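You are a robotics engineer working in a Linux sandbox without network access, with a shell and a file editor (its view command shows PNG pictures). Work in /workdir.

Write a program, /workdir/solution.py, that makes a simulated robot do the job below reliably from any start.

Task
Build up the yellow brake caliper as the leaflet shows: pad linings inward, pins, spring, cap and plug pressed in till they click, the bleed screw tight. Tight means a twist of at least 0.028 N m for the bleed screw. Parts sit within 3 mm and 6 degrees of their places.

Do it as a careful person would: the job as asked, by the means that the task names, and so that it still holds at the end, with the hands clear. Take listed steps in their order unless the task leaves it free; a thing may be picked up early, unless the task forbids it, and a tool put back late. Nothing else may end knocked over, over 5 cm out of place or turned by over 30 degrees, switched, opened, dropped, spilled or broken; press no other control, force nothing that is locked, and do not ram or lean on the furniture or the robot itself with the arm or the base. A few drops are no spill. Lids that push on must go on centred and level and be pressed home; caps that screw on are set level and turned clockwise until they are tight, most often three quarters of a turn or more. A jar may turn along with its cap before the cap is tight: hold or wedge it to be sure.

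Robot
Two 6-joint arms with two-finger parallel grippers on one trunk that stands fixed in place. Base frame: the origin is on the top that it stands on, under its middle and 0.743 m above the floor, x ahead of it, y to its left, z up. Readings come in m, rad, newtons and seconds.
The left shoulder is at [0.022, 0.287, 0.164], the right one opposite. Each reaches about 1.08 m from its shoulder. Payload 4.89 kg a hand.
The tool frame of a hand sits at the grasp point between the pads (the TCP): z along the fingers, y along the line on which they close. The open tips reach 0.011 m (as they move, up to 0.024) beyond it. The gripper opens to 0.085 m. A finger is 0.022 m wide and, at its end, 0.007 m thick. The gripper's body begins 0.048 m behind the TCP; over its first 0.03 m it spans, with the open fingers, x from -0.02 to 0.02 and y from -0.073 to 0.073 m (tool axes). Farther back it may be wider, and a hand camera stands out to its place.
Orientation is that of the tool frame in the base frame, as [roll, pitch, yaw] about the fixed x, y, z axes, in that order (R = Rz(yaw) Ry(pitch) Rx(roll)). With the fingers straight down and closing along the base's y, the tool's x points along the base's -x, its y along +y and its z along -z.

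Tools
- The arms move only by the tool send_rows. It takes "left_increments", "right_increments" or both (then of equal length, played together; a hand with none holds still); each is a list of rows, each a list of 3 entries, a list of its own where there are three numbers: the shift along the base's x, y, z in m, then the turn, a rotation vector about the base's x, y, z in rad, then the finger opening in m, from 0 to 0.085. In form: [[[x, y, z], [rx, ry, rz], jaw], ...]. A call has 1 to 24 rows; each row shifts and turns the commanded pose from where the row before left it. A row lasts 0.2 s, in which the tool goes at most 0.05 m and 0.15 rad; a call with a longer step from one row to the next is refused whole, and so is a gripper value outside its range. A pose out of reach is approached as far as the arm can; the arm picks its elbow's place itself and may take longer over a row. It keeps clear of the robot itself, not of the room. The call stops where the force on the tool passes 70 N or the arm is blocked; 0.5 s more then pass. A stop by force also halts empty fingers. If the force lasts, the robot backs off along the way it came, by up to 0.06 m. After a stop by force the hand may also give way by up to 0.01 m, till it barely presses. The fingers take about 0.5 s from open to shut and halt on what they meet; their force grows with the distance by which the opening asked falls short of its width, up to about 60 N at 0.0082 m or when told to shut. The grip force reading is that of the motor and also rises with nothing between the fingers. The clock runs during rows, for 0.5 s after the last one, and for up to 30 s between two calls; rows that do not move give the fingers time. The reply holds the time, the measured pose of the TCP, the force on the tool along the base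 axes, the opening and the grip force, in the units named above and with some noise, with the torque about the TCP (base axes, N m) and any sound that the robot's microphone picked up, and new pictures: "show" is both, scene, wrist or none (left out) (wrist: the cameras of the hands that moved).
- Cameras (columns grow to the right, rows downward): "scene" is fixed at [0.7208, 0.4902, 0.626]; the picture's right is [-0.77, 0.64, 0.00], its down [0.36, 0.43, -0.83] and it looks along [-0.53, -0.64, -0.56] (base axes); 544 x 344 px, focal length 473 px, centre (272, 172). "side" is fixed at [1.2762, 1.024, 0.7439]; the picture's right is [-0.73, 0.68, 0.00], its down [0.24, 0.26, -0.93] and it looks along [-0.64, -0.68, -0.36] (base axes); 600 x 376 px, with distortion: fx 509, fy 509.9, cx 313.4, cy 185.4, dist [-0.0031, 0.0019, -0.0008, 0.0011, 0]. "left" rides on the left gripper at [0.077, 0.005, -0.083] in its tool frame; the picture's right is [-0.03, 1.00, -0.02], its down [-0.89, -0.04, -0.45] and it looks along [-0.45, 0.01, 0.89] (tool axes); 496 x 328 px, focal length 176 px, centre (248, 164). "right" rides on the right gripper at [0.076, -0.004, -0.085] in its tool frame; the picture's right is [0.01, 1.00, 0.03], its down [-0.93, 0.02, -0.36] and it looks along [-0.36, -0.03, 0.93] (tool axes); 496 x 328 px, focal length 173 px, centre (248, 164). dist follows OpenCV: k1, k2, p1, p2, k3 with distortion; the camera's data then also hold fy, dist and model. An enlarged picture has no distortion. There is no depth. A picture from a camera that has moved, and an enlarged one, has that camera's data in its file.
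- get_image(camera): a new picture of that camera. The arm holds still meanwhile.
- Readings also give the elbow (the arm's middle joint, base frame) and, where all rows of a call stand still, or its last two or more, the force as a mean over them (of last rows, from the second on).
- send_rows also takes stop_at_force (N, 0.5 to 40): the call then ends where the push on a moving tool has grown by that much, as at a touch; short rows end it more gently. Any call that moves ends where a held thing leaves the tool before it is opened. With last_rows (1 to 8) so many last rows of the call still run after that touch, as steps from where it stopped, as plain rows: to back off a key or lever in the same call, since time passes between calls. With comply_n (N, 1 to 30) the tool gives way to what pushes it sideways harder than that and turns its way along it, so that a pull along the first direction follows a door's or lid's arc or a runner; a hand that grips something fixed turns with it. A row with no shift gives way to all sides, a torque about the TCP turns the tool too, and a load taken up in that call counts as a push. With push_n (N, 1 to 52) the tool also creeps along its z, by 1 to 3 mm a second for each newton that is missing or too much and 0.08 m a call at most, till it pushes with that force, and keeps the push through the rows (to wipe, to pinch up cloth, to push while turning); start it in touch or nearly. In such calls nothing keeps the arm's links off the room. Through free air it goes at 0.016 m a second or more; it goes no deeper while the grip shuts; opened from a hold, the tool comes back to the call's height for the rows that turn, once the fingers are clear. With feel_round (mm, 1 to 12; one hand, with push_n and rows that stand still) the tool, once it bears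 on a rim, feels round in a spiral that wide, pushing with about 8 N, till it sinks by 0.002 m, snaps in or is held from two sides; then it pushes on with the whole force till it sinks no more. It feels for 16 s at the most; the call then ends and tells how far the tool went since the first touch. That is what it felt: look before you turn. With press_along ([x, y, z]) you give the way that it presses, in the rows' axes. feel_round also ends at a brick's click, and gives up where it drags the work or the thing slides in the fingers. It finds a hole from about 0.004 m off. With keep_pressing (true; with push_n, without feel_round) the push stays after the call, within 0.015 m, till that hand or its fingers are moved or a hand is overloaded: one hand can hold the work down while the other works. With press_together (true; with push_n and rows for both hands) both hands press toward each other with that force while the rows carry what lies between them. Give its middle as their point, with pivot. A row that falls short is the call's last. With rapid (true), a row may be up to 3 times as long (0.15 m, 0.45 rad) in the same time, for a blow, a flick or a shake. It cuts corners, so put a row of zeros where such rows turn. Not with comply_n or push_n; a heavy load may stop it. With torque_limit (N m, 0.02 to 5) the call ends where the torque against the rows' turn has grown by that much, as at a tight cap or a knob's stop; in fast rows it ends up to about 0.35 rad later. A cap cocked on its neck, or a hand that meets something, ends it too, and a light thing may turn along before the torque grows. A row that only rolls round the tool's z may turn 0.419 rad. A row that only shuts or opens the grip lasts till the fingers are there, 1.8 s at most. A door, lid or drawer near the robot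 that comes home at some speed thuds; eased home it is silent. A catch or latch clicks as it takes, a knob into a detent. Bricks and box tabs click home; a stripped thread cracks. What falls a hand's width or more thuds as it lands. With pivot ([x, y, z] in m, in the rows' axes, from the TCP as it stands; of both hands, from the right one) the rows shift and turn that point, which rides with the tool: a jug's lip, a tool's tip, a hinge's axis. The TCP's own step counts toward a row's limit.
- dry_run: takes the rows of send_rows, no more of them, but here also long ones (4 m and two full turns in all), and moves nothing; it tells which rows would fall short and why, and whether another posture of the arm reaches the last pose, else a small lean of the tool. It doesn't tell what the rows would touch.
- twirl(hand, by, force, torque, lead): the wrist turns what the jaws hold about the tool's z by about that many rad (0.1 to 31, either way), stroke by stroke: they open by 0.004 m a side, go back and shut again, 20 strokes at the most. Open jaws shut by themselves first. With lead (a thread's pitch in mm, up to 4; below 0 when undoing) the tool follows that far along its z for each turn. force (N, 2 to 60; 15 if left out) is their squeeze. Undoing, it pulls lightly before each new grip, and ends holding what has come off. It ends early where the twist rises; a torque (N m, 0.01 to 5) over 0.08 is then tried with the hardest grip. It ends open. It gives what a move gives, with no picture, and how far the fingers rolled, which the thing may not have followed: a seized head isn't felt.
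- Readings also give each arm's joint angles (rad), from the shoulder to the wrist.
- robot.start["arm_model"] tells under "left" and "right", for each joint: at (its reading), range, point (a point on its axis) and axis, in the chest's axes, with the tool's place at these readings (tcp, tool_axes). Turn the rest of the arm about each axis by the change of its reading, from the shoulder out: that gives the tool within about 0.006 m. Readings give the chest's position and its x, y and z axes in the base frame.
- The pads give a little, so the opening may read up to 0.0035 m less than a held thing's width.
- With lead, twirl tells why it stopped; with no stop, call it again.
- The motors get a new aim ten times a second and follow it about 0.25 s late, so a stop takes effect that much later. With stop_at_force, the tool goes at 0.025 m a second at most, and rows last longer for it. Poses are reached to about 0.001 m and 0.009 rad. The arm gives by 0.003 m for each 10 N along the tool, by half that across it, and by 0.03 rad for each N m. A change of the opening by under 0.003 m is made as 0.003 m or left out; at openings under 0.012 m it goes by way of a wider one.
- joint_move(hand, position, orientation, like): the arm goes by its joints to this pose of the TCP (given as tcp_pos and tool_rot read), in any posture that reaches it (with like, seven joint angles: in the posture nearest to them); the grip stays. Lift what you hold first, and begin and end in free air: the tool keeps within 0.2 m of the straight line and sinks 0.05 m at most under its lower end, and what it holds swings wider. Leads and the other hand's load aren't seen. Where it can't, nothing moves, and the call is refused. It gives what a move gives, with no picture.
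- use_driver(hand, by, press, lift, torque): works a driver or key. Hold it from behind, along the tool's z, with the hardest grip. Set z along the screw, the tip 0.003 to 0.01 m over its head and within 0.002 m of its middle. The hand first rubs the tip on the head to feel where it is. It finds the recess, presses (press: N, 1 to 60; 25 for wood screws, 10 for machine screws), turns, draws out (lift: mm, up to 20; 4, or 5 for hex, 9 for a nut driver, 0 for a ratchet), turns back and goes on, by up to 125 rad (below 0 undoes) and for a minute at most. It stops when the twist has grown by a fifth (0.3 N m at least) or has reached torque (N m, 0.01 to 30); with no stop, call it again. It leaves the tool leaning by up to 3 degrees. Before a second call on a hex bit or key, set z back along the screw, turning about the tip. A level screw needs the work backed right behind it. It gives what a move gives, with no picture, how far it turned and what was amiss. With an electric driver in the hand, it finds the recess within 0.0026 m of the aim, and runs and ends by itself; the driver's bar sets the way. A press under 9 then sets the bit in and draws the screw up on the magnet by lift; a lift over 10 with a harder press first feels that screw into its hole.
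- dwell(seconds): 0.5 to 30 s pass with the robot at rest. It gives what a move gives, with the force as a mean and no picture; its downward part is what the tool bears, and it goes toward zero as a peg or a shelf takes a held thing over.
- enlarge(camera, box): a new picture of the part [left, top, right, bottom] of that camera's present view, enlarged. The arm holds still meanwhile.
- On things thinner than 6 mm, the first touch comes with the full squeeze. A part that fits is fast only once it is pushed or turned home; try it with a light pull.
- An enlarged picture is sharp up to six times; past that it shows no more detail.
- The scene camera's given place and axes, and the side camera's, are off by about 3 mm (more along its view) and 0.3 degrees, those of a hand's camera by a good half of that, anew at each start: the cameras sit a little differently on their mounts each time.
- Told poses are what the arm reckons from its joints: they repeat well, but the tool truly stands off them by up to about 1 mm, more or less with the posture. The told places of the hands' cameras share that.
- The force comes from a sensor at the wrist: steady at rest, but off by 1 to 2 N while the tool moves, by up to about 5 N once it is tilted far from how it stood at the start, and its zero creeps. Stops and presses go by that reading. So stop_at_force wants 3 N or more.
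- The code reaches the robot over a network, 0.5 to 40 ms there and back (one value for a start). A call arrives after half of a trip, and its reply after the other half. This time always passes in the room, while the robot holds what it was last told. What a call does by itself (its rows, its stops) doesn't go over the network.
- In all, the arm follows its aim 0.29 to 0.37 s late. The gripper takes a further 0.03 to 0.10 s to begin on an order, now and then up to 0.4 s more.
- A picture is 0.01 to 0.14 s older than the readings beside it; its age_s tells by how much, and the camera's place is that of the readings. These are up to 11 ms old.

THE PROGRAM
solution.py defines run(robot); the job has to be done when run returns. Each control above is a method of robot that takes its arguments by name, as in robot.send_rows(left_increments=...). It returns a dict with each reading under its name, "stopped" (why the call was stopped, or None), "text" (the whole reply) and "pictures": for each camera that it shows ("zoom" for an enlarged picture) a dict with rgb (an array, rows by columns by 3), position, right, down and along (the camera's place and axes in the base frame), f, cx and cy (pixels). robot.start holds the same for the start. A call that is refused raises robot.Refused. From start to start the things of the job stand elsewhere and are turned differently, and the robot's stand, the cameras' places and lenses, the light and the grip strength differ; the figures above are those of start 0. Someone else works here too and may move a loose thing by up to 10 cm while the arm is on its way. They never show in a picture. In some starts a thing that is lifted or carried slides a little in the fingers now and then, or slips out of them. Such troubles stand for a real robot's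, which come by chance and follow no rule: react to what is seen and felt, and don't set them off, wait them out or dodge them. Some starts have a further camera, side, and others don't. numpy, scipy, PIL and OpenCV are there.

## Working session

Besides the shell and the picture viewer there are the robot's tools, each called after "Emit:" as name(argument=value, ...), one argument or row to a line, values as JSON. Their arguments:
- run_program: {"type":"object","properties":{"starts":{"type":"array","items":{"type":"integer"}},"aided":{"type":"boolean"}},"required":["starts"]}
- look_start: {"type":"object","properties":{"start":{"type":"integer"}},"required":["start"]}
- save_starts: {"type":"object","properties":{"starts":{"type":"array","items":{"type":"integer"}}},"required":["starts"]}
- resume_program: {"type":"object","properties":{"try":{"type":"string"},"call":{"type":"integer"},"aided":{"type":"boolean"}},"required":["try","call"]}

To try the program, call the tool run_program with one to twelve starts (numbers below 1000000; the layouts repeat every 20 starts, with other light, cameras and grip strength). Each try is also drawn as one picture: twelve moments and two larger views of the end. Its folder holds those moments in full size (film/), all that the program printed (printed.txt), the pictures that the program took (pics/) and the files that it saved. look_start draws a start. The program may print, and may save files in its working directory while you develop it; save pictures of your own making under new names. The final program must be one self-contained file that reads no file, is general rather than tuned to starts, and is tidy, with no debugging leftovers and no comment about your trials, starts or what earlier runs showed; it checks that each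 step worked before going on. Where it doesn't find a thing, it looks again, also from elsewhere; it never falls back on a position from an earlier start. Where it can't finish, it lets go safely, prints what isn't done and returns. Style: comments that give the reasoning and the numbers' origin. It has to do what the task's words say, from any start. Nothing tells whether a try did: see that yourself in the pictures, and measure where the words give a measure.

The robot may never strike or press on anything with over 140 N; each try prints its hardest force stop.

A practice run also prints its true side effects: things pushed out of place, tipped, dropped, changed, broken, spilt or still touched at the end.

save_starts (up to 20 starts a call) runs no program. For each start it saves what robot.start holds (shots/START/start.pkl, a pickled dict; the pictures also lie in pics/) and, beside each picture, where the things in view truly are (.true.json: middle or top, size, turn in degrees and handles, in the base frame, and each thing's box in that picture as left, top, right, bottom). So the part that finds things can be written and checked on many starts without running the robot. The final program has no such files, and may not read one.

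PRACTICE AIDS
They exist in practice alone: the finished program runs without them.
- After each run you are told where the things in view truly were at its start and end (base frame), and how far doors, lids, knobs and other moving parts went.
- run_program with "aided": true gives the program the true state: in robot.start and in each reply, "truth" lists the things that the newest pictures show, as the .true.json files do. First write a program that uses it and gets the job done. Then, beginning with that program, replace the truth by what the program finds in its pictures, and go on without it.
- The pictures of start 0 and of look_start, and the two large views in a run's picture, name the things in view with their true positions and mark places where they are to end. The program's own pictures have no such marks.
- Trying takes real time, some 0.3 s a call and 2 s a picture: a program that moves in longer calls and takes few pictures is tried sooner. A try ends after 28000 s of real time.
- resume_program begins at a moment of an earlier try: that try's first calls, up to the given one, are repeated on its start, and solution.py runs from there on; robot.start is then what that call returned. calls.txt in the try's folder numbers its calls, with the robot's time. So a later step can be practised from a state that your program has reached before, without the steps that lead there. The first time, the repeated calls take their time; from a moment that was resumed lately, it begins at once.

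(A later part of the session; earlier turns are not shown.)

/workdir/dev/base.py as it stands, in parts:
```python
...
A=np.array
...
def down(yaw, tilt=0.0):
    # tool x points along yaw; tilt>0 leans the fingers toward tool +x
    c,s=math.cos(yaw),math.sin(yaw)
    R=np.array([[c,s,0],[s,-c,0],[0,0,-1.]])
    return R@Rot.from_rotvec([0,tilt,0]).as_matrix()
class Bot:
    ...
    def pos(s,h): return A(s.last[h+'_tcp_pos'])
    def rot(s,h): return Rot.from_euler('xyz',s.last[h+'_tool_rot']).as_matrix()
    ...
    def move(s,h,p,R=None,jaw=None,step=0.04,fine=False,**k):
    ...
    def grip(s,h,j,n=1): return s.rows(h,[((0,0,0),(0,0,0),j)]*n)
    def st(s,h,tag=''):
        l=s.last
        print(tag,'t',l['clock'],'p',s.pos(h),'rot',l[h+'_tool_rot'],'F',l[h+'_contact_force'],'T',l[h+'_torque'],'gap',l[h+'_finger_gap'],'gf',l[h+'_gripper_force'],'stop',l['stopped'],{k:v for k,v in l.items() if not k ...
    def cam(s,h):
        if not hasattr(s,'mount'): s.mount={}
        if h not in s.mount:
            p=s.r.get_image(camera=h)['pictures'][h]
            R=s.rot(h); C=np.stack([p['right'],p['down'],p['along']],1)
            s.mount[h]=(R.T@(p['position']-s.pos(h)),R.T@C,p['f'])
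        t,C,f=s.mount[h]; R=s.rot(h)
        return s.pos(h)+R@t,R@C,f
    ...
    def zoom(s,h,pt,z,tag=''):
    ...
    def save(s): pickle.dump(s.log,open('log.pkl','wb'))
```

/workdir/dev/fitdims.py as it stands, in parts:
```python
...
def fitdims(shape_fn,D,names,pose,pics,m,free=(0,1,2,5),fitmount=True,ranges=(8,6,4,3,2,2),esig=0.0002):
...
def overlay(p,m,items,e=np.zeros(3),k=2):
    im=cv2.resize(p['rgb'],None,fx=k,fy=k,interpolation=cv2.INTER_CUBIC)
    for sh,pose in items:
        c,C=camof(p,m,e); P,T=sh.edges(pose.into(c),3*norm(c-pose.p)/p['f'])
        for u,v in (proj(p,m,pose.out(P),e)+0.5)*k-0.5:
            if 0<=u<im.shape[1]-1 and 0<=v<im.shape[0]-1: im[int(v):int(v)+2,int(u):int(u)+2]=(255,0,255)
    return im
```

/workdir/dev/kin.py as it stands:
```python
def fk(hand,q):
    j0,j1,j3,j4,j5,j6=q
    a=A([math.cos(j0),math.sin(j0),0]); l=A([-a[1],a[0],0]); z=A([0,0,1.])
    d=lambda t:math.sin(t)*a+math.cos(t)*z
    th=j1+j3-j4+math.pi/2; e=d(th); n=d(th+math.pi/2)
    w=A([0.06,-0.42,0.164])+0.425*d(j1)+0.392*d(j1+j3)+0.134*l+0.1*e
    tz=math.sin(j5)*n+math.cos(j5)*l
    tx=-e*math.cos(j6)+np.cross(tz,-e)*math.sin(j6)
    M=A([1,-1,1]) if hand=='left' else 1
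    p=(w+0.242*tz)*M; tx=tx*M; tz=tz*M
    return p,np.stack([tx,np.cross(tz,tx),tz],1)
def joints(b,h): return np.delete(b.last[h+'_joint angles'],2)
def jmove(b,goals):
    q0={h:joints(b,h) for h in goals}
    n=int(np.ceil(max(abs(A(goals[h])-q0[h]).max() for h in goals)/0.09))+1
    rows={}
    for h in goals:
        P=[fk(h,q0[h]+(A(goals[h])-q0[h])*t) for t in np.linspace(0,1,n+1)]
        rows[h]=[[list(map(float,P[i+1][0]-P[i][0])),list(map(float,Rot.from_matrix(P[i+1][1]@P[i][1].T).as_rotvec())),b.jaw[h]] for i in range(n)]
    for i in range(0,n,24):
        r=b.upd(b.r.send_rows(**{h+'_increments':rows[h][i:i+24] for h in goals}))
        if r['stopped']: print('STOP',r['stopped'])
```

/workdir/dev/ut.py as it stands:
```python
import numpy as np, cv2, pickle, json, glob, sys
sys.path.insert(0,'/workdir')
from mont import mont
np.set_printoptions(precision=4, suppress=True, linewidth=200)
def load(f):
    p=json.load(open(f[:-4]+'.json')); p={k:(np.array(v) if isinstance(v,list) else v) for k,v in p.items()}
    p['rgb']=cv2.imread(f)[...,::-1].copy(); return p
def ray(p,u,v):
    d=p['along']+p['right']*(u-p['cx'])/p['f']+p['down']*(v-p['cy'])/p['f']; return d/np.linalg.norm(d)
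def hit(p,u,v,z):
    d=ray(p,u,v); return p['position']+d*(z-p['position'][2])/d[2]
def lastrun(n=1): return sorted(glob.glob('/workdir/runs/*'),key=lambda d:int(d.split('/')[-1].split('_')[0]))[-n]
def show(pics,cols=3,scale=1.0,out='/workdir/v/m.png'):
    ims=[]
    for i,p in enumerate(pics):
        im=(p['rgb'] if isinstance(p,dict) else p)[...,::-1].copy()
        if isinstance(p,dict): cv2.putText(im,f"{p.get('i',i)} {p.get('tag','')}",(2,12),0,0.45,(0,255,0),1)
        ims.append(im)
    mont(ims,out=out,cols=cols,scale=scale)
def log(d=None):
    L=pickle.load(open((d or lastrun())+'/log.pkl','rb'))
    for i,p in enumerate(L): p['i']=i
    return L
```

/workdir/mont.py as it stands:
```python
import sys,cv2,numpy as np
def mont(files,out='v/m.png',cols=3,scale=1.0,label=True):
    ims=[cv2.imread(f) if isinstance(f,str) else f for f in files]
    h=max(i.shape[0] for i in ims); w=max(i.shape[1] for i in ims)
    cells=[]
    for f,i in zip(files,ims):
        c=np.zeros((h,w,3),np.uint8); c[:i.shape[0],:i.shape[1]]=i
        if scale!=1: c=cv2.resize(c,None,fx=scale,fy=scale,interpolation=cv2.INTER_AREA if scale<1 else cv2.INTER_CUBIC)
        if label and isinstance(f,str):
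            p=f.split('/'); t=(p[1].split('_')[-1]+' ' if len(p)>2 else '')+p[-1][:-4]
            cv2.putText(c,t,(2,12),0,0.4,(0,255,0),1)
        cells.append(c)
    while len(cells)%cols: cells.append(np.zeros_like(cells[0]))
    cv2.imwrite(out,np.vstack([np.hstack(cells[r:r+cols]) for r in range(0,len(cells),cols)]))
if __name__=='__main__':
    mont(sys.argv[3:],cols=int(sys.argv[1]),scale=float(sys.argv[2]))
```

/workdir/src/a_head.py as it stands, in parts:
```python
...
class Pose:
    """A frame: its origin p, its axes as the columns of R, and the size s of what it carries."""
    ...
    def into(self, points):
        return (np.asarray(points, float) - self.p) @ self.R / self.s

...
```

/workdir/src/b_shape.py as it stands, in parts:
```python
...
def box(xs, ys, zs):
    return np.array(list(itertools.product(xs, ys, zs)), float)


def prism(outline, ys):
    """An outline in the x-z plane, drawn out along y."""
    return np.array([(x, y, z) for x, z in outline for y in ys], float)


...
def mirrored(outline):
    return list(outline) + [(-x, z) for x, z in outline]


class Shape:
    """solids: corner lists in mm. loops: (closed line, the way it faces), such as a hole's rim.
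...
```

Emit:
run_program(
  starts=[19,7,10,6],
  aided=true,
)

```text
start 19: the program ran to its end; ended at 14 s after 13 calls; force stops 0; side effects: none; picture: runs/006_start19/film.png
truly, at the start (base frame, m): caliper pad middle [0.123, 0.279, 0.046], turned 81.0 degrees; caliper pad middle [0.189, 0.269, 0.046], turned 81.0 degrees; pad pin middle [0.115, -0.146, 0.028], turned -126.0 degrees; pad pin middle [0.088, -0.185, 0.028], turned -126.0 degrees; pad spring middle [0.263, 0.106, 0.01], turned -94.0 degrees; bleed screw middle [0.099, -0.251, 0.021], turned -116.0 degrees; dust cap middle [0.031, -0.193, 0.023], turned 76.0 degrees; inlet plug middle [0.072, -0.29, 0.018], turned 130.0 degrees; leaflet middle [0.423, -0.178, 0.131], turned -110.0 degrees; brake cleaner can middle [0.643, 0.477, 0.111], turned -88.0 degrees
truly, at the end (base frame, m): caliper pad middle [0.123, 0.279, 0.046], turned 81.0 degrees; caliper pad middle [0.189, 0.269, 0.046], turned 81.0 degrees; pad pin middle [0.115, -0.146, 0.028], turned -126.0 degrees; pad pin middle [0.088, -0.185, 0.028], turned -126.0 degrees; pad spring middle [0.263, 0.106, 0.01], turned -94.0 degrees; bleed screw middle [0.099, -0.251, 0.021], turned -116.0 degrees; dust cap middle [0.031, -0.193, 0.023], turned 76.0 degrees; inlet plug middle [0.072, -0.29, 0.018], turned 130.0 degrees; leaflet middle [0.423, -0.178, 0.131], turned -110.0 degrees
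[-0.0001  0.0009  0.0004]
[-0.0002  0.0002  0.0001]
 t 4.7 p [0.4507 0.2813 0.5013] rot [3.14, -0.002, 1.627] F [-1.0, -0.2, -0.8] T [0.03, -0.13, -0.02] gap 0.0853 gf 0.1 stop None {'head pan, tilt': [-0.175, 1.035]}
 t 4.7 p [ 0.4924 -0.2076  0.5073] rot [-3.14, 0.0, -1.471] F [0.2, -0.1, -0.2] T [0.0, 0.04, 0.0] gap 0.0853 gf 0.1 stop None {'head pan, tilt': [-0.175, 1.035]}
 t 9.1 p [0.451  0.2813 0.5013] rot [-3.138, 0.0, 3.133] F [-0.7, 0.0, -0.9] T [0.01, -0.09, -0.02] gap 0.0853 gf 0.0 stop None {'head pan, tilt': [-0.175, 1.035]}
 t 9.1 p [ 0.4924 -0.2076  0.5071] rot [3.141, 0.004, -2.965] F [0.5, -0.1, -0.1] T [0.01, 0.07, -0.01] gap 0.0853 gf 0.0 stop None {'head pan, tilt': [-0.175, 1.035]}
 t 13.5 p [0.451  0.2812 0.5014] rot [-3.138, -0.002, -1.651] F [-0.3, -0.3, -0.1] T [0.03, -0.03, -0.01] gap 0.0853 gf 0.2 stop None {'head pan, tilt': [-0.175, 1.035]}
 t 13.5 p [ 0.4924 -0.2077  0.5071] rot [3.138, 0.0, 1.82] F [0.4, -0.3, -0.3] T [0.02, 0.06, -0.01] gap 0.0853 gf 0.1 stop None {'head pan, tilt': [-0.175, 1.035]}

start 7: the program ran to its end; ended at 14 s after 13 calls; force stops 0; side effects: none; picture: runs/006_start7/film.png
truly, at the start (base frame, m): caliper pad middle [0.51, -0.216, 0.042], turned 116.0 degrees; caliper pad middle [0.449, -0.246, 0.042], turned 116.0 degrees; pad pin middle [0.307, 0.135, 0.024], turned 126.0 degrees; pad pin middle [0.278, 0.174, 0.024], turned 126.0 degrees; pad spring middle [0.313, -0.215, 0.005], turned 114.0 degrees; bleed screw middle [0.21, 0.183, 0.016], turned -77.0 degrees; dust cap middle [0.265, 0.249, 0.019], turned -33.0 degrees; inlet plug middle [0.181, 0.222, 0.013], turned -127.0 degrees; pad rack middle [0.48, -0.231, 0.006], turned 116.0 degrees; leaflet middle [0.178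, -0.267, 0.121], turned 125.0 degrees; small parts block middle [0.259, 0.19, 0.008], turned 126.0 degrees
truly, at the end (base frame, m): caliper pad middle [0.51, -0.216, 0.042], turned 116.0 degrees; caliper pad middle [0.449, -0.246, 0.042], turned 116.0 degrees; pad pin middle [0.307, 0.135, 0.024], turned 126.0 degrees; pad pin middle [0.278, 0.174, 0.024], turned 126.0 degrees; pad spring middle [0.313, -0.215, 0.005], turned 114.0 degrees; bleed screw middle [0.21, 0.183, 0.016], turned -77.0 degrees; dust cap middle [0.265, 0.249, 0.019], turned -33.0 degrees; inlet plug middle [0.181, 0.222, 0.013], turned -127.0 degrees
[ 0.0002 -0.      0.0005]
[-0.0003 -0.0002  0.0004]
 t 4.9 p [0.5014 0.1761 0.5058] rot [3.14, 0.004, 1.409] F [0.5, 0.2, -0.5] T [-0.05, 0.06, 0.02] gap 0.0853 gf 0.0 stop None {}
 t 4.9 p [ 0.3868 -0.2252  0.494 ] rot [-3.14, 0.004, -1.464] F [-0.3, 0.2, -0.1] T [-0.03, -0.06, -0.01] gap 0.0853 gf 0.0 stop None {}
 t 9.2 p [0.5017 0.1762 0.5052] rot [-3.138, 0.002, 2.904] F [0.1, -0.2, -0.1] T [0.02, -0.01, 0.0] gap 0.0853 gf 0.0 stop None {}
 t 9.2 p [ 0.3868 -0.2252  0.4939] rot [3.136, 0.001, -2.967] F [-0.3, 0.1, -0.2] T [-0.02, -0.06, -0.02] gap 0.0853 gf 0.1 stop None {}
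 t 13.6 p [0.5017 0.1761 0.5071] rot [-3.138, -0.006, -1.88] F [0.4, -0.3, 0.0] T [0.04, 0.04, -0.01] gap 0.0853 gf 0.1 stop None {}
 t 13.6 p [ 0.3868 -0.2252  0.4957] rot [3.138, -0.002, 1.82] F [0.0, 0.4, 0.2] T [-0.05, 0.0, -0.01] gap 0.0853 gf 0.1 stop None {}

start 10: the program ran to its end; ended at 16 s after 14 calls; force stops 0; side effects: none; picture: runs/006_start10/film.png
truly, at the start (base frame, m): caliper pad middle [0.147, -0.28, 0.041], turned 44.0 degrees; caliper pad middle [0.101, -0.232, 0.041], turned 44.0 degrees; pad pin middle [0.219, 0.097, 0.024], turned 101.0 degrees; pad pin middle [0.21, 0.143, 0.024], turned 101.0 degrees; pad spring middle [0.006, -0.292, 0.006], turned 113.0 degrees; bleed screw middle [0.154, 0.179, 0.016], turned 146.0 degrees; dust cap middle [0.21, 0.207, 0.019], turned -165.0 degrees; inlet plug middle [0.145, 0.225, 0.014], turned 65.0 degrees; small parts block middle [0.2, 0.164, 0.009], turned 101.0 degrees
truly, at the end (base frame, m): caliper pad middle [0.147, -0.28, 0.041], turned 44.0 degrees; caliper pad middle [0.101, -0.232, 0.041], turned 44.0 degrees; pad pin middle [0.219, 0.097, 0.024], turned 101.0 degrees; pad pin middle [0.21, 0.143, 0.024], turned 101.0 degrees; pad spring middle [0.006, -0.292, 0.006], turned 113.0 degrees; bleed screw middle [0.154, 0.179, 0.016], turned 146.0 degrees; dust cap middle [0.21, 0.207, 0.019], turned -165.0 degrees; inlet plug middle [0.145, 0.225, 0.014], turned 65.0 degrees
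[-0.0003 -0.0002  0.0002]
[ 0.0002 -0.0003  0.0005]
 t 6.7 p [ 0.361  -0.0186  0.5035] rot [3.14, 0.0, 0.93] F [0.0, 0.2, -0.5] T [-0.01, 0.0, 0.0] gap 0.085 gf 0.0 stop None {}
 t 6.7 p [ 0.2716 -0.6959  0.484 ] rot [-3.14, -0.005, -2.955] F [0.6, -0.5, -0.1] T [0.07, 0.09, 0.0] gap 0.085 gf 0.1 stop None {}
 t 11.1 p [ 0.359  -0.0191  0.503 ] rot [-3.14, 0.002, 2.423] F [0.0, 0.3, 0.2] T [-0.02, 0.01, 0.0] gap 0.085 gf 0.1 stop None {}
 t 11.1 p [ 0.2716 -0.6957  0.4837] rot [-3.14, 0.005, 1.829] F [0.5, -0.2, -0.3] T [0.02, 0.07, 0.01] gap 0.085 gf 0.2 stop None {}
 t 15.5 p [ 0.36   -0.019   0.5048] rot [-3.14, 0.004, -2.356] F [-0.2, 0.1, -0.1] T [0.02, -0.02, 0.0] gap 0.085 gf 0.0 stop None {}
 t 15.5 p [ 0.2715 -0.6957  0.4854] rot [3.14, 0.004, 0.328] F [0.5, -0.4, -0.5] T [0.05, 0.07, 0.0] gap 0.085 gf 0.0 stop None {}

start 6: the program ran to its end; ended at 14 s after 13 calls; force stops 0; side effects: none; picture: runs/006_start6/film.png
truly, at the start (base frame, m): caliper pad middle [0.054, 0.135, 0.044], turned 90.0 degrees; caliper pad middle [0.123, 0.135, 0.044], turned 90.0 degrees; pad pin middle [0.221, -0.234, 0.025], turned -83.0 degrees; pad pin middle [0.227, -0.283, 0.025], turned -83.0 degrees; pad spring middle [0.194, 0.23, 0.006], turned -93.0 degrees; bleed screw middle [0.283, -0.326, 0.017], turned -40.0 degrees; dust cap middle [0.198, -0.328, 0.02], turned -157.0 degrees; inlet plug middle [0.29, -0.376, 0.015], turned -92.0 degrees; leaflet middle [0.44, -0.158, 0.129], turned -90.0 degrees; brake cleaner can middle [0.564, 0.404, 0.108], turned -78.0 degrees; small parts block middle [0.236, -0.307, 0.009], turned -83.0 degrees
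truly, at the end (base frame, m): caliper pad middle [0.054, 0.135, 0.044], turned 90.0 degrees; caliper pad middle [0.123, 0.135, 0.044], turned 90.0 degrees; pad pin middle [0.221, -0.234, 0.025], turned -83.0 degrees; pad pin middle [0.227, -0.283, 0.025], turned -83.0 degrees; pad spring middle [0.194, 0.23, 0.006], turned -93.0 degrees; bleed screw middle [0.283, -0.326, 0.017], turned -40.0 degrees; dust cap middle [0.198, -0.328, 0.02], turned -157.0 degrees; inlet plug middle [0.29, -0.376, 0.015], turned -92.0 degrees
[-0.0004 -0.0001 -0.0002]
[-0.      0.     -0.0002]
 t 5.2 p [0.5188 0.1174 0.5005] rot [-3.14, 0.002, 1.306] F [0.5, 0.1, -0.8] T [-0.01, 0.06, 0.0] gap 0.0851 gf 0.1 stop None {}
 t 5.2 p [ 0.4263 -0.3846  0.4918] rot [3.142, 0.002, -1.925] F [0.0, 0.1, -1.0] T [-0.01, 0.0, 0.01] gap 0.0851 gf 0.0 stop None {}
 t 9.6 p [0.5189 0.1175 0.5005] rot [-3.14, -0.002, 2.806] F [0.6, 0.0, 0.0] T [-0.01, 0.09, 0.0] gap 0.0851 gf 0.1 stop None {}
 t 9.6 p [ 0.4261 -0.3851  0.4913] rot [3.138, 0.0, 2.866] F [-0.3, -0.2, -0.1] T [0.04, -0.05, 0.0] gap 0.0851 gf 0.0 stop None {}
 t 13.9 p [0.519  0.1175 0.5007] rot [-3.14, -0.002, -1.983] F [-0.3, 0.4, -0.5] T [-0.04, -0.06, 0.0] gap 0.0851 gf 0.0 stop None {}
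 t 13.9 p [ 0.4261 -0.3851  0.4912] rot [-3.138, -0.004, 1.368] F [0.3, -0.4, -0.2] T [0.06, 0.03, 0.01] gap 0.0851 gf 0.0 stop None {}
```

```bash
cd /workdir/dev; python3 -c "
from ut import *
P=[]
for k in (4,3,2,1):
    L=log(lastrun(k)); P+=[L[i] for i in (4,5,8,9,10)]
show(P,cols=5,scale=0.8)
"; head -c 600 $(ls -d ../runs/* | tail -1)/printed.txt
```

```text
[ 0.0002 -0.      0.0005]
[-0.0003 -0.0002  0.0004]
 t 4.9 p [0.5014 0.1761 0.5058] rot [3.14, 0.004, 1.409] F [0.5, 0.2, -0.5] T [-0.05, 0.06, 0.02] gap 0.0853 gf 0.0 stop None {}
 t 4.9 p [ 0.3868 -0.2252  0.494 ] rot [-3.14, 0.004, -1.464] F [-0.3, 0.2, -0.1] T [-0.03, -0.06, -0.01] gap 0.0853 gf 0.0 stop None {}
 t 9.2 p [0.5017 0.1762 0.5052] rot [-3.138, 0.002, 2.904] F [0.1, -0.2, -0.1] T [0.02, -0.01, 0.0] gap 0.0853 gf 0.0 stop None {}
 t 9.2 p [ 0.3868 -0.2252  0.4939] rot [3.136, 0.001, -2.967] F [-0.3, 0.1, -0.2] T [-0.02, -0.06, -0.02] gap 0.0853 gf 0.1 stop None {}
 t 13.6 p [0.5
```

View /workdir/v/m.png

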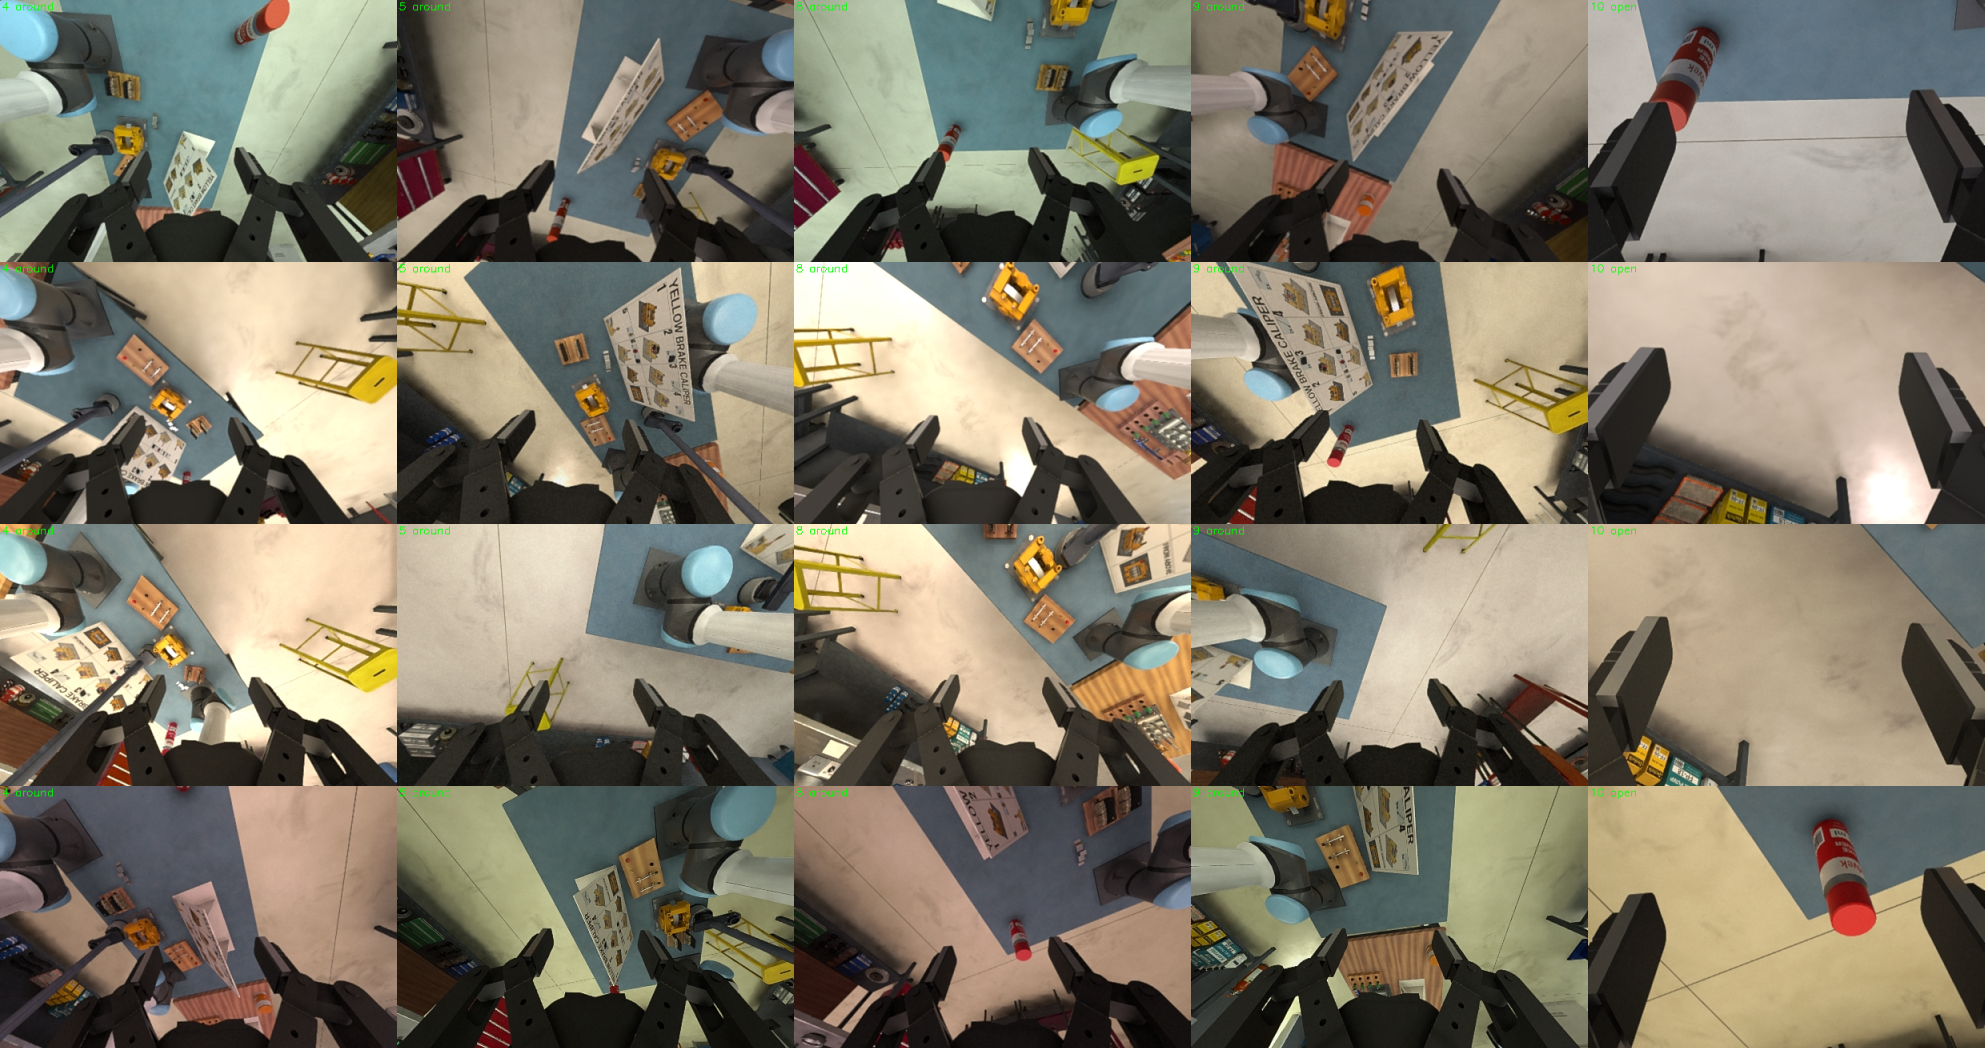

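```bash
cd /workdir; cat > dev/e3.py <<'EOF'
def run(robot):
    b=Bot(robot); h='right'; b.cam('left'); b.cam('right')
    b.move('left',[0.5,0.35,0.35])
    b.move(h,[0.45,-0.3,0.35])
    # dry runs toward the mast
    for tgt in ([0.0,0.0,0.12],[0.0,0.0,0.3],[0.0,-0.06,0.12]):
      for yaw in (180,):
        p=b.pos(h); a=A([0.2,tgt[1],tgt[2]])
        rows=[[list(a-p),[0,0,-1.5],0.02]]+[[[-0.01,0,0],[0,0,0],0.02]]*22
        r=robot.dry_run(right_increments=rows); print(tgt,r['text'][:1500],[k for k in r])
    T=A([0.5,-0.3,0.2]); R=down(math.radians(200))
    b.move(h,T,R)
    def err(tag): print(tag,((b.pos(h)-T)*1000).round(1),(Rot.from_matrix(b.rot(h)@R.T).as_rotvec()*1000).round(0),b.last['clock'])
    err('first')
    for i in range(3): b.grip(h,0.085); err('still')
    for i in range(5): b.move(h,T,R); err('corr')
    for i in range(6): b.rows(h,[((0.0002,0,0),(0,0,0),0.085)]); err('+0.2x')
    for i in range(6): b.rows(h,[((-0.0002,0.0002,0),(0,0,0),0.085)]); err('-0.2x+y')
    b.move(h,[0.66,-0.5,0.25],R)
    for g in (0.085,0.06,0.04,0.02,0.01,0.0):
        b.grip(h,g); b.st(h); b.zoom(h,b.pos(h)+b.rot(h)@[0,0,0.005],2.6 if g>0.05 else 4 if g>0.03 else 6,f'gap{g}')
    b.grip(h,0.085)
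    for s in(-1,1): b.zoom(h,b.pos(h)+b.rot(h)@[0,s*0.045,-0.005],5,'finger')
    b.save()
EOF
cat dev/base.py dev/kin.py dev/e3.py > solution.py
```

```text
(no output)
```

Emit:
run_program(
  starts=[2],
  aided=true,
)

```text
start 2: the program ran to its end; ended at 30 s after 44 calls; force stops 0; side effects: none; picture: runs/007_start2/film.png
truly, at the start (base frame, m): caliper pad middle [0.452, -0.355, 0.044], turned 127.0 degrees; caliper pad middle [0.399, -0.395, 0.044], turned 127.0 degrees; pad pin middle [0.564, 0.041, 0.026], turned 125.0 degrees; pad pin middle [0.537, 0.08, 0.026], turned 125.0 degrees; pad spring middle [0.376, -0.259, 0.008], turned 113.0 degrees; bleed screw middle [0.47, 0.092, 0.019], turned 55.0 degrees; dust cap middle [0.506, 0.131, 0.021], turned 46.0 degrees; inlet plug middle [0.443, 0.131, 0.016], turned 153.0 degrees; small parts block middle [0.519, 0.097, 0.011], turned 125.0 degrees; leaflet middle [0.175, -0.053, 0.12], turned 88.0 degrees; pad rack middle [0.426, -0.375, 0.009], turned 127.0 degrees
truly, at the end (base frame, m): caliper pad middle [0.452, -0.355, 0.044], turned 127.0 degrees; caliper pad middle [0.399, -0.395, 0.044], turned 127.0 degrees; pad pin middle [0.564, 0.041, 0.026], turned 125.0 degrees; pad pin middle [0.537, 0.08, 0.026], turned 125.0 degrees; pad spring middle [0.376, -0.259, 0.008], turned 113.0 degrees; bleed screw middle [0.47, 0.092, 0.019], turned 55.0 degrees; dust cap middle [0.506, 0.131, 0.021], turned 46.0 degrees; inlet plug middle [0.443, 0.131, 0.016], turned 153.0 degrees; pad rack middle [0.426, -0.375, 0.009], turned 127.0 degrees; small parts block middle [0.519, 0.097, 0.011], turned 125.0 degrees
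8, 19, 20, 21, 22, 23 (row 14: the arm would meet the robot's body; short by 0.01 m and 0.0 rad; no clear posture reaches the last pose from here) ['stopped', 'text', 'right hand would fall short', 'truth', 'pictures']
[0.0, 0.0, 0.3] right hand would fall short: row 18, 19, 20, 21, 22, 23 (row 18: the arm would meet the robot's body; short by 0.007 m and 0.0 rad; no clear posture reaches the last pose from here) ['stopped', 'text', 'right hand would fall short', 'truth', 'pictures']
[0.0, -0.06, 0.12] right hand would fall short: row 21, 22, 23 (row 21: the arm would meet the robot's body; short by 0.009 m and 0.0 rad; no clear posture reaches the last pose from here; it does with the tool turned by [-0.035, 0.524, 0.0] rad about the base axes) ['stopped', 'text', 'right hand would fall short', 'truth', 'pictures']
first [-0.5  0.5  0. ] [ 3. -2.  2.] 5.1
still [-0.7  0.4  0.2] [ 3. -6.  4.] 5.8
still [-0.7  0.4  0.2] [ 3. -6.  4.] 6.6
still [-0.7  0.4  0.2] [ 3. -6.  4.] 7.4
corr [0.7 0.3 0.2] [-4.  1. -5.] 8.2
corr [-0.1 -0.4  0.1] [-2.  1.  4.] 9.0
corr [ 0.  -0.4  0.1] [-2.  1.  4.] 9.8
corr [0.1 0.9 0.1] [ 9.  0. -6.] 10.6
corr [ 0.  -0.4  0.1] [-4.  1.  4.] 11.4
+0.2x [ 0.  -0.4  0.1] [-4.  1.  4.] 12.2
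+0.2x [ 0.  -0.4  0.1] [-4.  1.  4.] 13.0
+0.2x [ 0.  -0.4  0.1] [-4.  1.  4.] 13.8
+0.2x [ 0.  -0.4  0.1] [-4.  1.  4.] 14.5
+0.2x [ 1.5 -0.7  0.1] [-4.  1.  4.] 15.3
+0.2x [ 1.4 -0.7  0.1] [-4.  1.  4.] 16.1
-0.2x+y [ 1.4 -0.7  0.1] [-4.  1.  4.] 16.9
-0.2x+y [0.8 0.3 0.2] [-4.  1.  4.] 17.7
-0.2x+y [0.8 0.2 0.2] [-4.  1.  4.] 18.5
-0.2x+y [0.8 0.2 0.2] [-4.  1.  4.] 19.3
-0.2x+y [0.8 0.2 0.2] [-4.  1.  4.] 20.1
-0.2x+y [0.2 1.  0. ] [-4.  1.  4.] 20.9
 t 23.6 p [ 0.6598 -0.5003  0.2493] rot [3.14, 0.005, -2.798] F [-0.4, -0.5, -0.2] T [0.07, -0.05, 0.01] gap 0.0853 gf 0.1 stop None {}
 t 24.6 p [ 0.6598 -0.5003  0.2493] rot [3.138, 0.005, -2.798] F [-0.4, -0.5, 0.2] T [0.07, -0.06, 0.02] gap 0.06 gf 0.1 stop None {}
 t 25.6 p [ 0.6598 -0.5003  0.2492] rot [3.138, 0.005, -2.798] F [-0.5, -0.5, 0.1] T [0.08, -0.07, 0.02] gap 0.04 gf 0.6 stop None {}
 t 26.6 p [ 0.6598 -0.5003  0.2492] rot [3.138, 0.005, -2.798] F [-0.4, -0.6, -0.2] T [0.09, -0.05, 0.01] gap 0.0205 gf 0.2 stop None {}
 t 27.7 p [ 0.6598 -0.5003  0.2491] rot [3.138, 0.005, -2.798] F [-0.4, -0.3, 0.2] T [0.05, -0.05, 0.01] gap 0.0105 gf 0.0 stop None {}
 t 29.1 p [ 0.6598 -0.5003  0.2491] rot [3.138, 0.005, -2.798] F [-0.4, -0.1, 0.2] T [0.03, -0.06, 0.01] gap 0.0 gf 71.1 stop None {}
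```

```bash
cd /workdir/dev; python3 -c "
from ut import *
show(log(),cols=4)
"; head -n -6 $(ls -d ../runs/* | tail -1)/printed.txt; cp $(ls -d ../runs/* | tail -1)/log.pkl fingers2.pkl
```

```text
[0.0, 0.0, 0.12] right hand would fall short: row 14, 15, 16, 17, 18, 19, 20, 21, 22, 23 (row 14: the arm would meet the robot's body; short by 0.01 m and 0.0 rad; no clear posture reaches the last pose from here) ['stopped', 'text', 'right hand would fall short', 'truth', 'pictures']
[0.0, 0.0, 0.3] right hand would fall short: row 18, 19, 20, 21, 22, 23 (row 18: the arm would meet the robot's body; short by 0.007 m and 0.0 rad; no clear posture reaches the last pose from here) ['stopped', 'text', 'right hand would fall short', 'truth', 'pictures']
[0.0, -0.06, 0.12] right hand would fall short: row 21, 22, 23 (row 21: the arm would meet the robot's body; short by 0.009 m and 0.0 rad; no clear posture reaches the last pose from here; it does with the tool turned by [-0.035, 0.524, 0.0] rad about the base axes) ['stopped', 'text', 'right hand would fall short', 'truth', 'pictures']
first [-0.5  0.5  0. ] [ 3. -2.  2.] 5.1
still [-0.7  0.4  0.2] [ 3. -6.  4.] 5.8
still [-0.7  0.4  0.2] [ 3. -6.  4.] 6.6
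still [-0.7  0.4  0.2] [ 3. -6.  4.] 7.4
corr [0.7 0.3 0.2] [-4.  1. -5.] 8.2
corr [-0.1 -0.4  0.1] [-2.  1.  4.] 9.0
corr [ 0.  -0.4  0.1] [-2.  1.  4.] 9.8
corr [0.1 0.9 0.1] [ 9.  0. -6.] 10.6
corr [ 0.  -0.4  0.1] [-4.  1.  4.] 11.4
+0.2x [ 0.  -0.4  0.1] [-4.  1.  4.] 12.2
+0.2x [ 0.  -0.4  0.1] [-4.  1.  4.] 13.0
+0.2x [ 0.  -0.4  0.1] [-4.  1.  4.] 13.8
+0.2x [ 0.  -0.4  0.1] [-4.  1.  4.] 14.5
+0.2x [ 1.5 -0.7  0.1] [-4.  1.  4.] 15.3
+0.2x [ 1.4 -0.7  0.1] [-4.  1.  4.] 16.1
-0.2x+y [ 1.4 -0.7  0.1] [-4.  1.  4.] 16.9
-0.2x+y [0.8 0.3 0.2] [-4.  1.  4.] 17.7
-0.2x+y [0.8 0.2 0.2] [-4.  1.  4.] 18.5
-0.2x+y [0.8 0.2 0.2] [-4.  1.  4.] 19.3
-0.2x+y [0.8 0.2 0.2] [-4.  1.  4.] 20.1
-0.2x+y [0.2 1.  0. ] [-4.  1.  4.] 20.9
```

View /workdir/v/m.png

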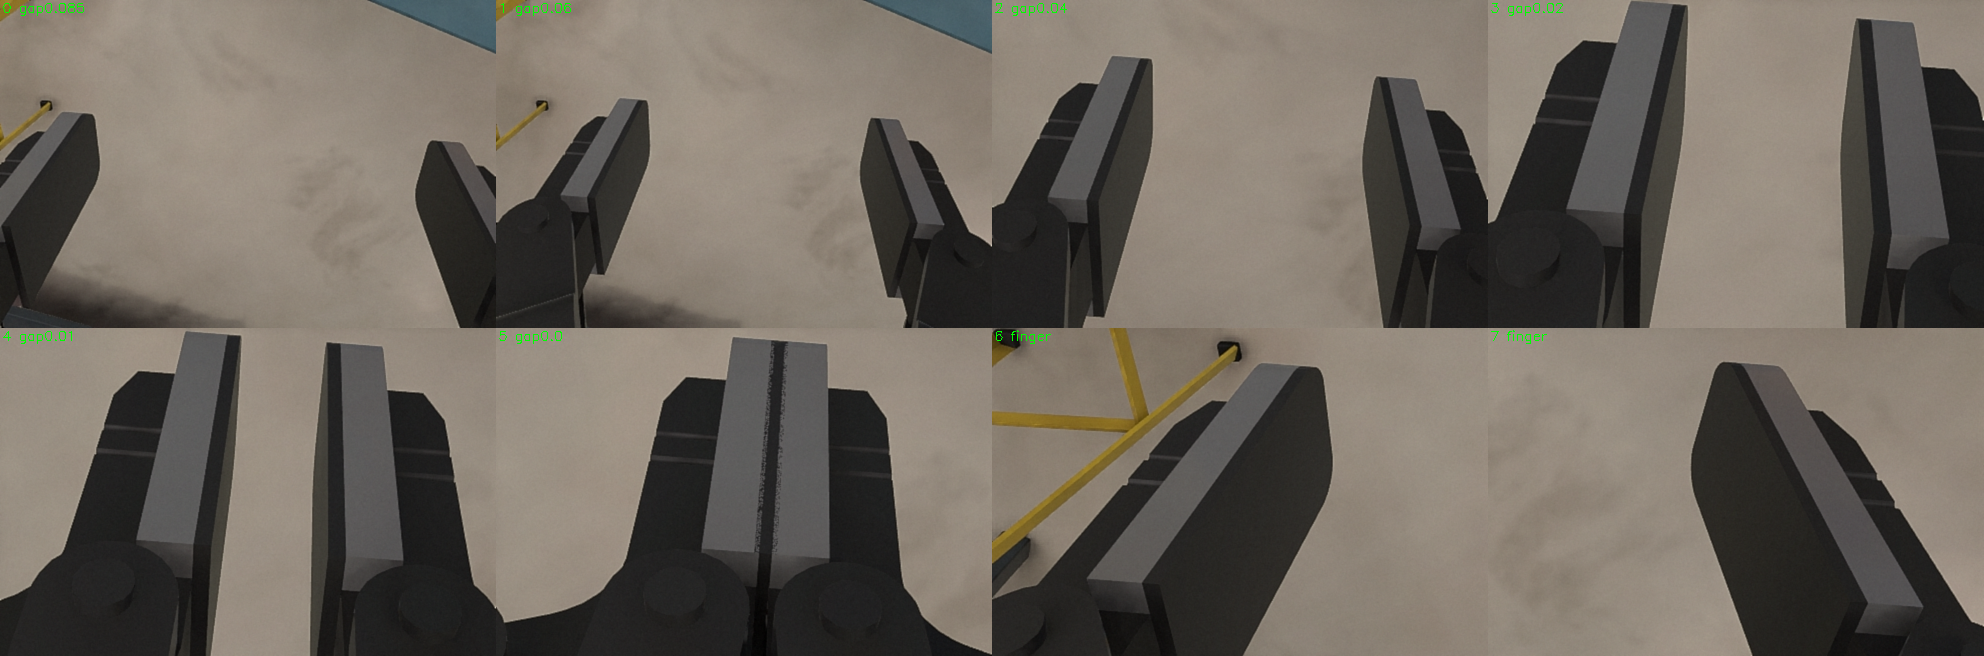

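```bash
cd /workdir; cat > dev/e4.py <<'EOF'
def run(robot):
    b=Bot(robot); h='right'
    b.move('left',[0.5,0.35,0.35])
    q=A([0.3,0.1,1.9,2.0,1.571,0.5]); jmove(b,{h:q})
    def step(dq,n=1,still=0):
        nonlocal q
        P=[fk(h,q+A(dq)*t) for t in np.linspace(0,1,n+1)]; q=q+dq
        b.rows(h,[(P[i+1][0]-P[i][0],Rot.from_matrix(P[i+1][1]@P[i][1].T).as_rotvec(),0.085) for i in range(n)]+[((0,0,0),(0,0,0),0.085)]*still)
    for j in range(6):
        out=[]; q0=q.copy()
        for s in [1]*14+[-1]*14:
            step(np.eye(6)[j]*s*(0.0005 if j<3 else 0.001)); out.append(int(round((joints(b,h)[j]-q0[j])*1000)))
        print(j,out)
    rng=np.random.default_rng(0)
    for n in (1,1,1,1,1,6,6,6,6,6):
        step(rng.normal(size=6)*0.01,n); e1=((joints(b,h)-q)*1000).round(1); step(np.zeros(6),3)
        print(n,e1,((joints(b,h)-q)*1000).round(1),((b.pos(h)-fk(h,q)[0])*1000).round(1))
EOF
cat dev/base.py dev/kin.py dev/e4.py > solution.py
cat > dev/m_fing.py <<'EOF'
from fitdims import *
L=pickle.load(open('fingers2.pkl','rb')); m=pickle.load(open('cal_fit2.pkl','rb'))[3]
def fn(D):
    g=type('o',(),D); so=[];bl=[]
    ol=mirrored([(g.w,g.tip-g.l)]+[(g.w-g.r+g.r*np.cos(a),g.tip-g.r+g.r*np.sin(a)) for a in np.linspace(0,np.pi/2,6)])
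    for s in(-1,1):
        so.append(prism(ol,(s*g.h,s*(g.h+g.t1)))); so.append(prism(ol,(s*(g.h+g.t1),s*(g.h+g.t2))))
        bl.append(box((-13.5,13.5),(s*(g.h+2),s*(g.h+20)),(g.tip-70,g.tip-38.5)))
    return so,[],bl
for i,idx in enumerate([(0,6,7),(1,),(2,),(3,),(4,)]):
    pics=[L[k] for k in idx]; r=pics[0]['read']; T=Pose(r['right_tcp_pos'],Rotation.from_euler('xyz',r['right_tool_rot']).as_matrix())
    gap=r['right_finger_gap']*1000
    pics=[{**p,'position':T.into(p['position']),**{k:p[k]@T.R for k in('right','down','along')}} for p in pics]
    tip=11+np.sqrt(57.7**2-(gap/2-5.1)**2)-44
    D=dict(w=11,l=37.5,r=4,tip=tip,h=gap/2,t1=1.3,t2=6.5)
    print(gap,tip)
    D,pose,_,E=fitdims(fn,D,['l','r','tip','h','t1','t2'],Pose(),pics,m,free=(0,1),fitmount=False,ranges=(10,8,6,4,3,2,2),esig=1e-6)
    if i==0: ims=[overlay(p,m,[(Shape(*fn(D)),pose)]) for p in pics[1:]]
show(ims,cols=2,scale=0.7)
EOF
cd dev; python3 m_fing.py
```

```text
85.3 10.80967358928848
med res 0.24 pose [-0.0001  0.0001  0.    ] 0.0 lean 0.0 mount [-0.0027 -0.0004  0.0003  0.0026 -0.0006 -0.0018] Emax [0. 0. 0.]
{'w': 11.0, 'l': 37.51, 'r': 4.77, 'tip': 10.96, 'h': 42.83, 't1': 1.57, 't2': 6.65}
60.0 19.05074447114086
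med res 0.13 pose [ 0.0105 -0.      0.    ] 0.0 lean 0.0 mount [-0.0027 -0.0004  0.0003  0.0026 -0.0006 -0.0018] Emax [0. 0. 0.]
{'w': 11.0, 'l': 33.16, 'r': 9.88, 'tip': 6.83, 'h': 26.5, 't1': -0.0, 't2': 4.31}
40.0 22.742981621007686
med res 0.06 pose [-0.0002  0.0001  0.    ] 0.0 lean 0.0 mount [-0.0027 -0.0004  0.0003  0.0026 -0.0006 -0.0018] Emax [0. 0. 0.]
{'w': 11.0, 'l': 37.49, 'r': 4.9, 'tip': 22.3, 'h': 20.14, 't1': 1.55, 't2': 6.62}
20.5 24.469709412872447
med res 0.09 pose [-0.0001  0.0001  0.    ] 0.0 lean 0.0 mount [-0.0027 -0.0004  0.0003  0.0026 -0.0006 -0.0018] Emax [0. 0. 0.]
{'w': 11.0, 'l': 37.51, 'r': 4.93, 'tip': 23.95, 'h': 10.2, 't1': 1.56, 't2': 6.62}
10.5 24.699805025667118
med res 0.09 pose [-0.0001  0.0001  0.    ] 0.0 lean 0.0 mount [-0.0027 -0.0004  0.0003  0.0026 -0.0006 -0.0018] Emax [0. 0. 0.]
{'w': 11.0, 'l': 37.58, 'r': 4.99, 'tip': 24.33, 'h': 5.15, 't1': 1.57, 't2': 6.63}
```

Emit:
run_program(
  starts=[2],
  aided=true,
)

```text
start 2: the program ran to its end; ended at 162 s after 190 calls; force stops 0; side effects: none; picture: runs/008_start2/film.png
truly, at the start (base frame, m): caliper pad middle [0.452, -0.355, 0.044], turned 127.0 degrees; caliper pad middle [0.399, -0.395, 0.044], turned 127.0 degrees; pad pin middle [0.564, 0.041, 0.026], turned 125.0 degrees; pad pin middle [0.537, 0.08, 0.026], turned 125.0 degrees; pad spring middle [0.376, -0.259, 0.008], turned 113.0 degrees; bleed screw middle [0.47, 0.092, 0.019], turned 55.0 degrees; dust cap middle [0.506, 0.131, 0.021], turned 46.0 degrees; inlet plug middle [0.443, 0.131, 0.016], turned 153.0 degrees; small parts block middle [0.519, 0.097, 0.011], turned 125.0 degrees; leaflet middle [0.175, -0.053, 0.12], turned 88.0 degrees; pad rack middle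 [0.426, -0.375, 0.009], turned 127.0 degrees
truly, at the end (base frame, m): caliper pad middle [0.452, -0.355, 0.044], turned 127.0 degrees; caliper pad middle [0.399, -0.395, 0.044], turned 127.0 degrees; pad pin middle [0.564, 0.041, 0.026], turned 125.0 degrees; pad pin middle [0.537, 0.08, 0.026], turned 125.0 degrees; pad spring middle [0.376, -0.259, 0.008], turned 113.0 degrees; bleed screw middle [0.47, 0.092, 0.019], turned 55.0 degrees; dust cap middle [0.506, 0.131, 0.021], turned 46.0 degrees; inlet plug middle [0.443, 0.131, 0.016], turned 153.0 degrees; small parts block middle [0.519, 0.097, 0.011], turned 125.0 degrees; pad rack middle [0.426, -0.375, 0.009], turned 127.0 degrees; leaflet middle [0.175, -0.053, 0.12], turned 88.0 degrees
0 [-2, -2, -2, 0, 0, 0, 0, 4, 4, 4, 4, 4, 5, 5, 5, 5, 2, 4, 4, 4, 4, 0, 0, 0, 0, -2, -2, -2]
1 [-2, -2, -2, -2, -1, -1, -1, 5, 5, 5, 5, 5, 5, 5, 5, 5, 5, 5, 5, 5, 5, 5, 5, 3, 3, -1, -1, -1]
2 [4, 4, 4, 8, 8, 8, 9, 1, 4, 4, 4, 6, 9, 9, 9, 9, 4, 4, 4, 4, 1, 1, 1, 1, 1, 4, 2, 2]
3 [2, 2, 2, 2, 2, 0, 0, 0, 12, 14, 14, 14, 14, 14, 14, 14, 14, 14, 16, 14, 14, 0, 0, 0, 0, 2, 2, 4]
4 [-4, -4, -4, -4, 5, 5, 5, 5, 5, 5, 5, 5, 16, 16, 16, 16, 16, 9, 9, 9, 9, 9, 9, 9, 9, -4, -4, -4]
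5 [-6, -6, 4, 3, 3, 3, 3, 3, 3, 3, 3, 11, 11, 11, 11, 11, 11, 11, 11, 3, 3, 3, 3, 3, 3, 3, 3, -6]
1 [ 0.7 -0.7  4.6  8.   1.4 -6.6] [ 0.7 -0.7  4.6  8.   1.4 -6.6] [ 0.2 -0.2 -0.9]
1 [-0.3 -2.1  1.6 -2.4 -0.4 -3. ] [-0.3 -2.1  1.6 -2.4 -2.4 -3. ] [-1.  -0.2 -0.3]
1 [-1.   0.   1.1  1.9 -1.  -3.9] [-0.   0.   1.1  2.9 -1.  -1.9] [-0.1  0.1 -0.9]
1 [-2.2 -1.4  2.4  3.3 -4.3 -3.4] [-4.2 -1.4  2.4  3.3 -4.3 -5.4] [-0.3 -0.2 -0.4]
1 [-0.2 -0.3  2.8  5.5  0.3 -3.6] [-0.2 -2.3  2.8  5.5  0.3 -3.6] [ 0.  -0.  -0.4]
6 [-1.1  1.8 -2.6 -4.9 -1.9 -0.1] [-1.1  1.8 -2.6 -4.9 -1.9 -0.1] [-0.4  0.1 -0.9]
6 [ 2.4 -1.9  3.6  5.1  3.7 -3.3] [ 2.4 -1.9  3.6  5.1  3.7 -1.3] [-0.5 -0.2 -0.2]
6 [-3.  -1.8  2.9  2.3 -3.9 -3.9] [-3.  -2.8  2.9  2.3 -3.9 -3.9] [-0.2 -0.5 -0. ]
6 [-1.  -1.9  4.3  6.4 -1.8  0.6] [-1.  -1.9  4.3  6.4 -1.8  0.6] [-0.1 -0.2 -0.8]
6 [ 0.8 -2.9  2.   2.4  1.  -3.8] [ 0.8 -2.9  2.   2.4  1.  -3.8] [-0.7  0.1  0.4]
```

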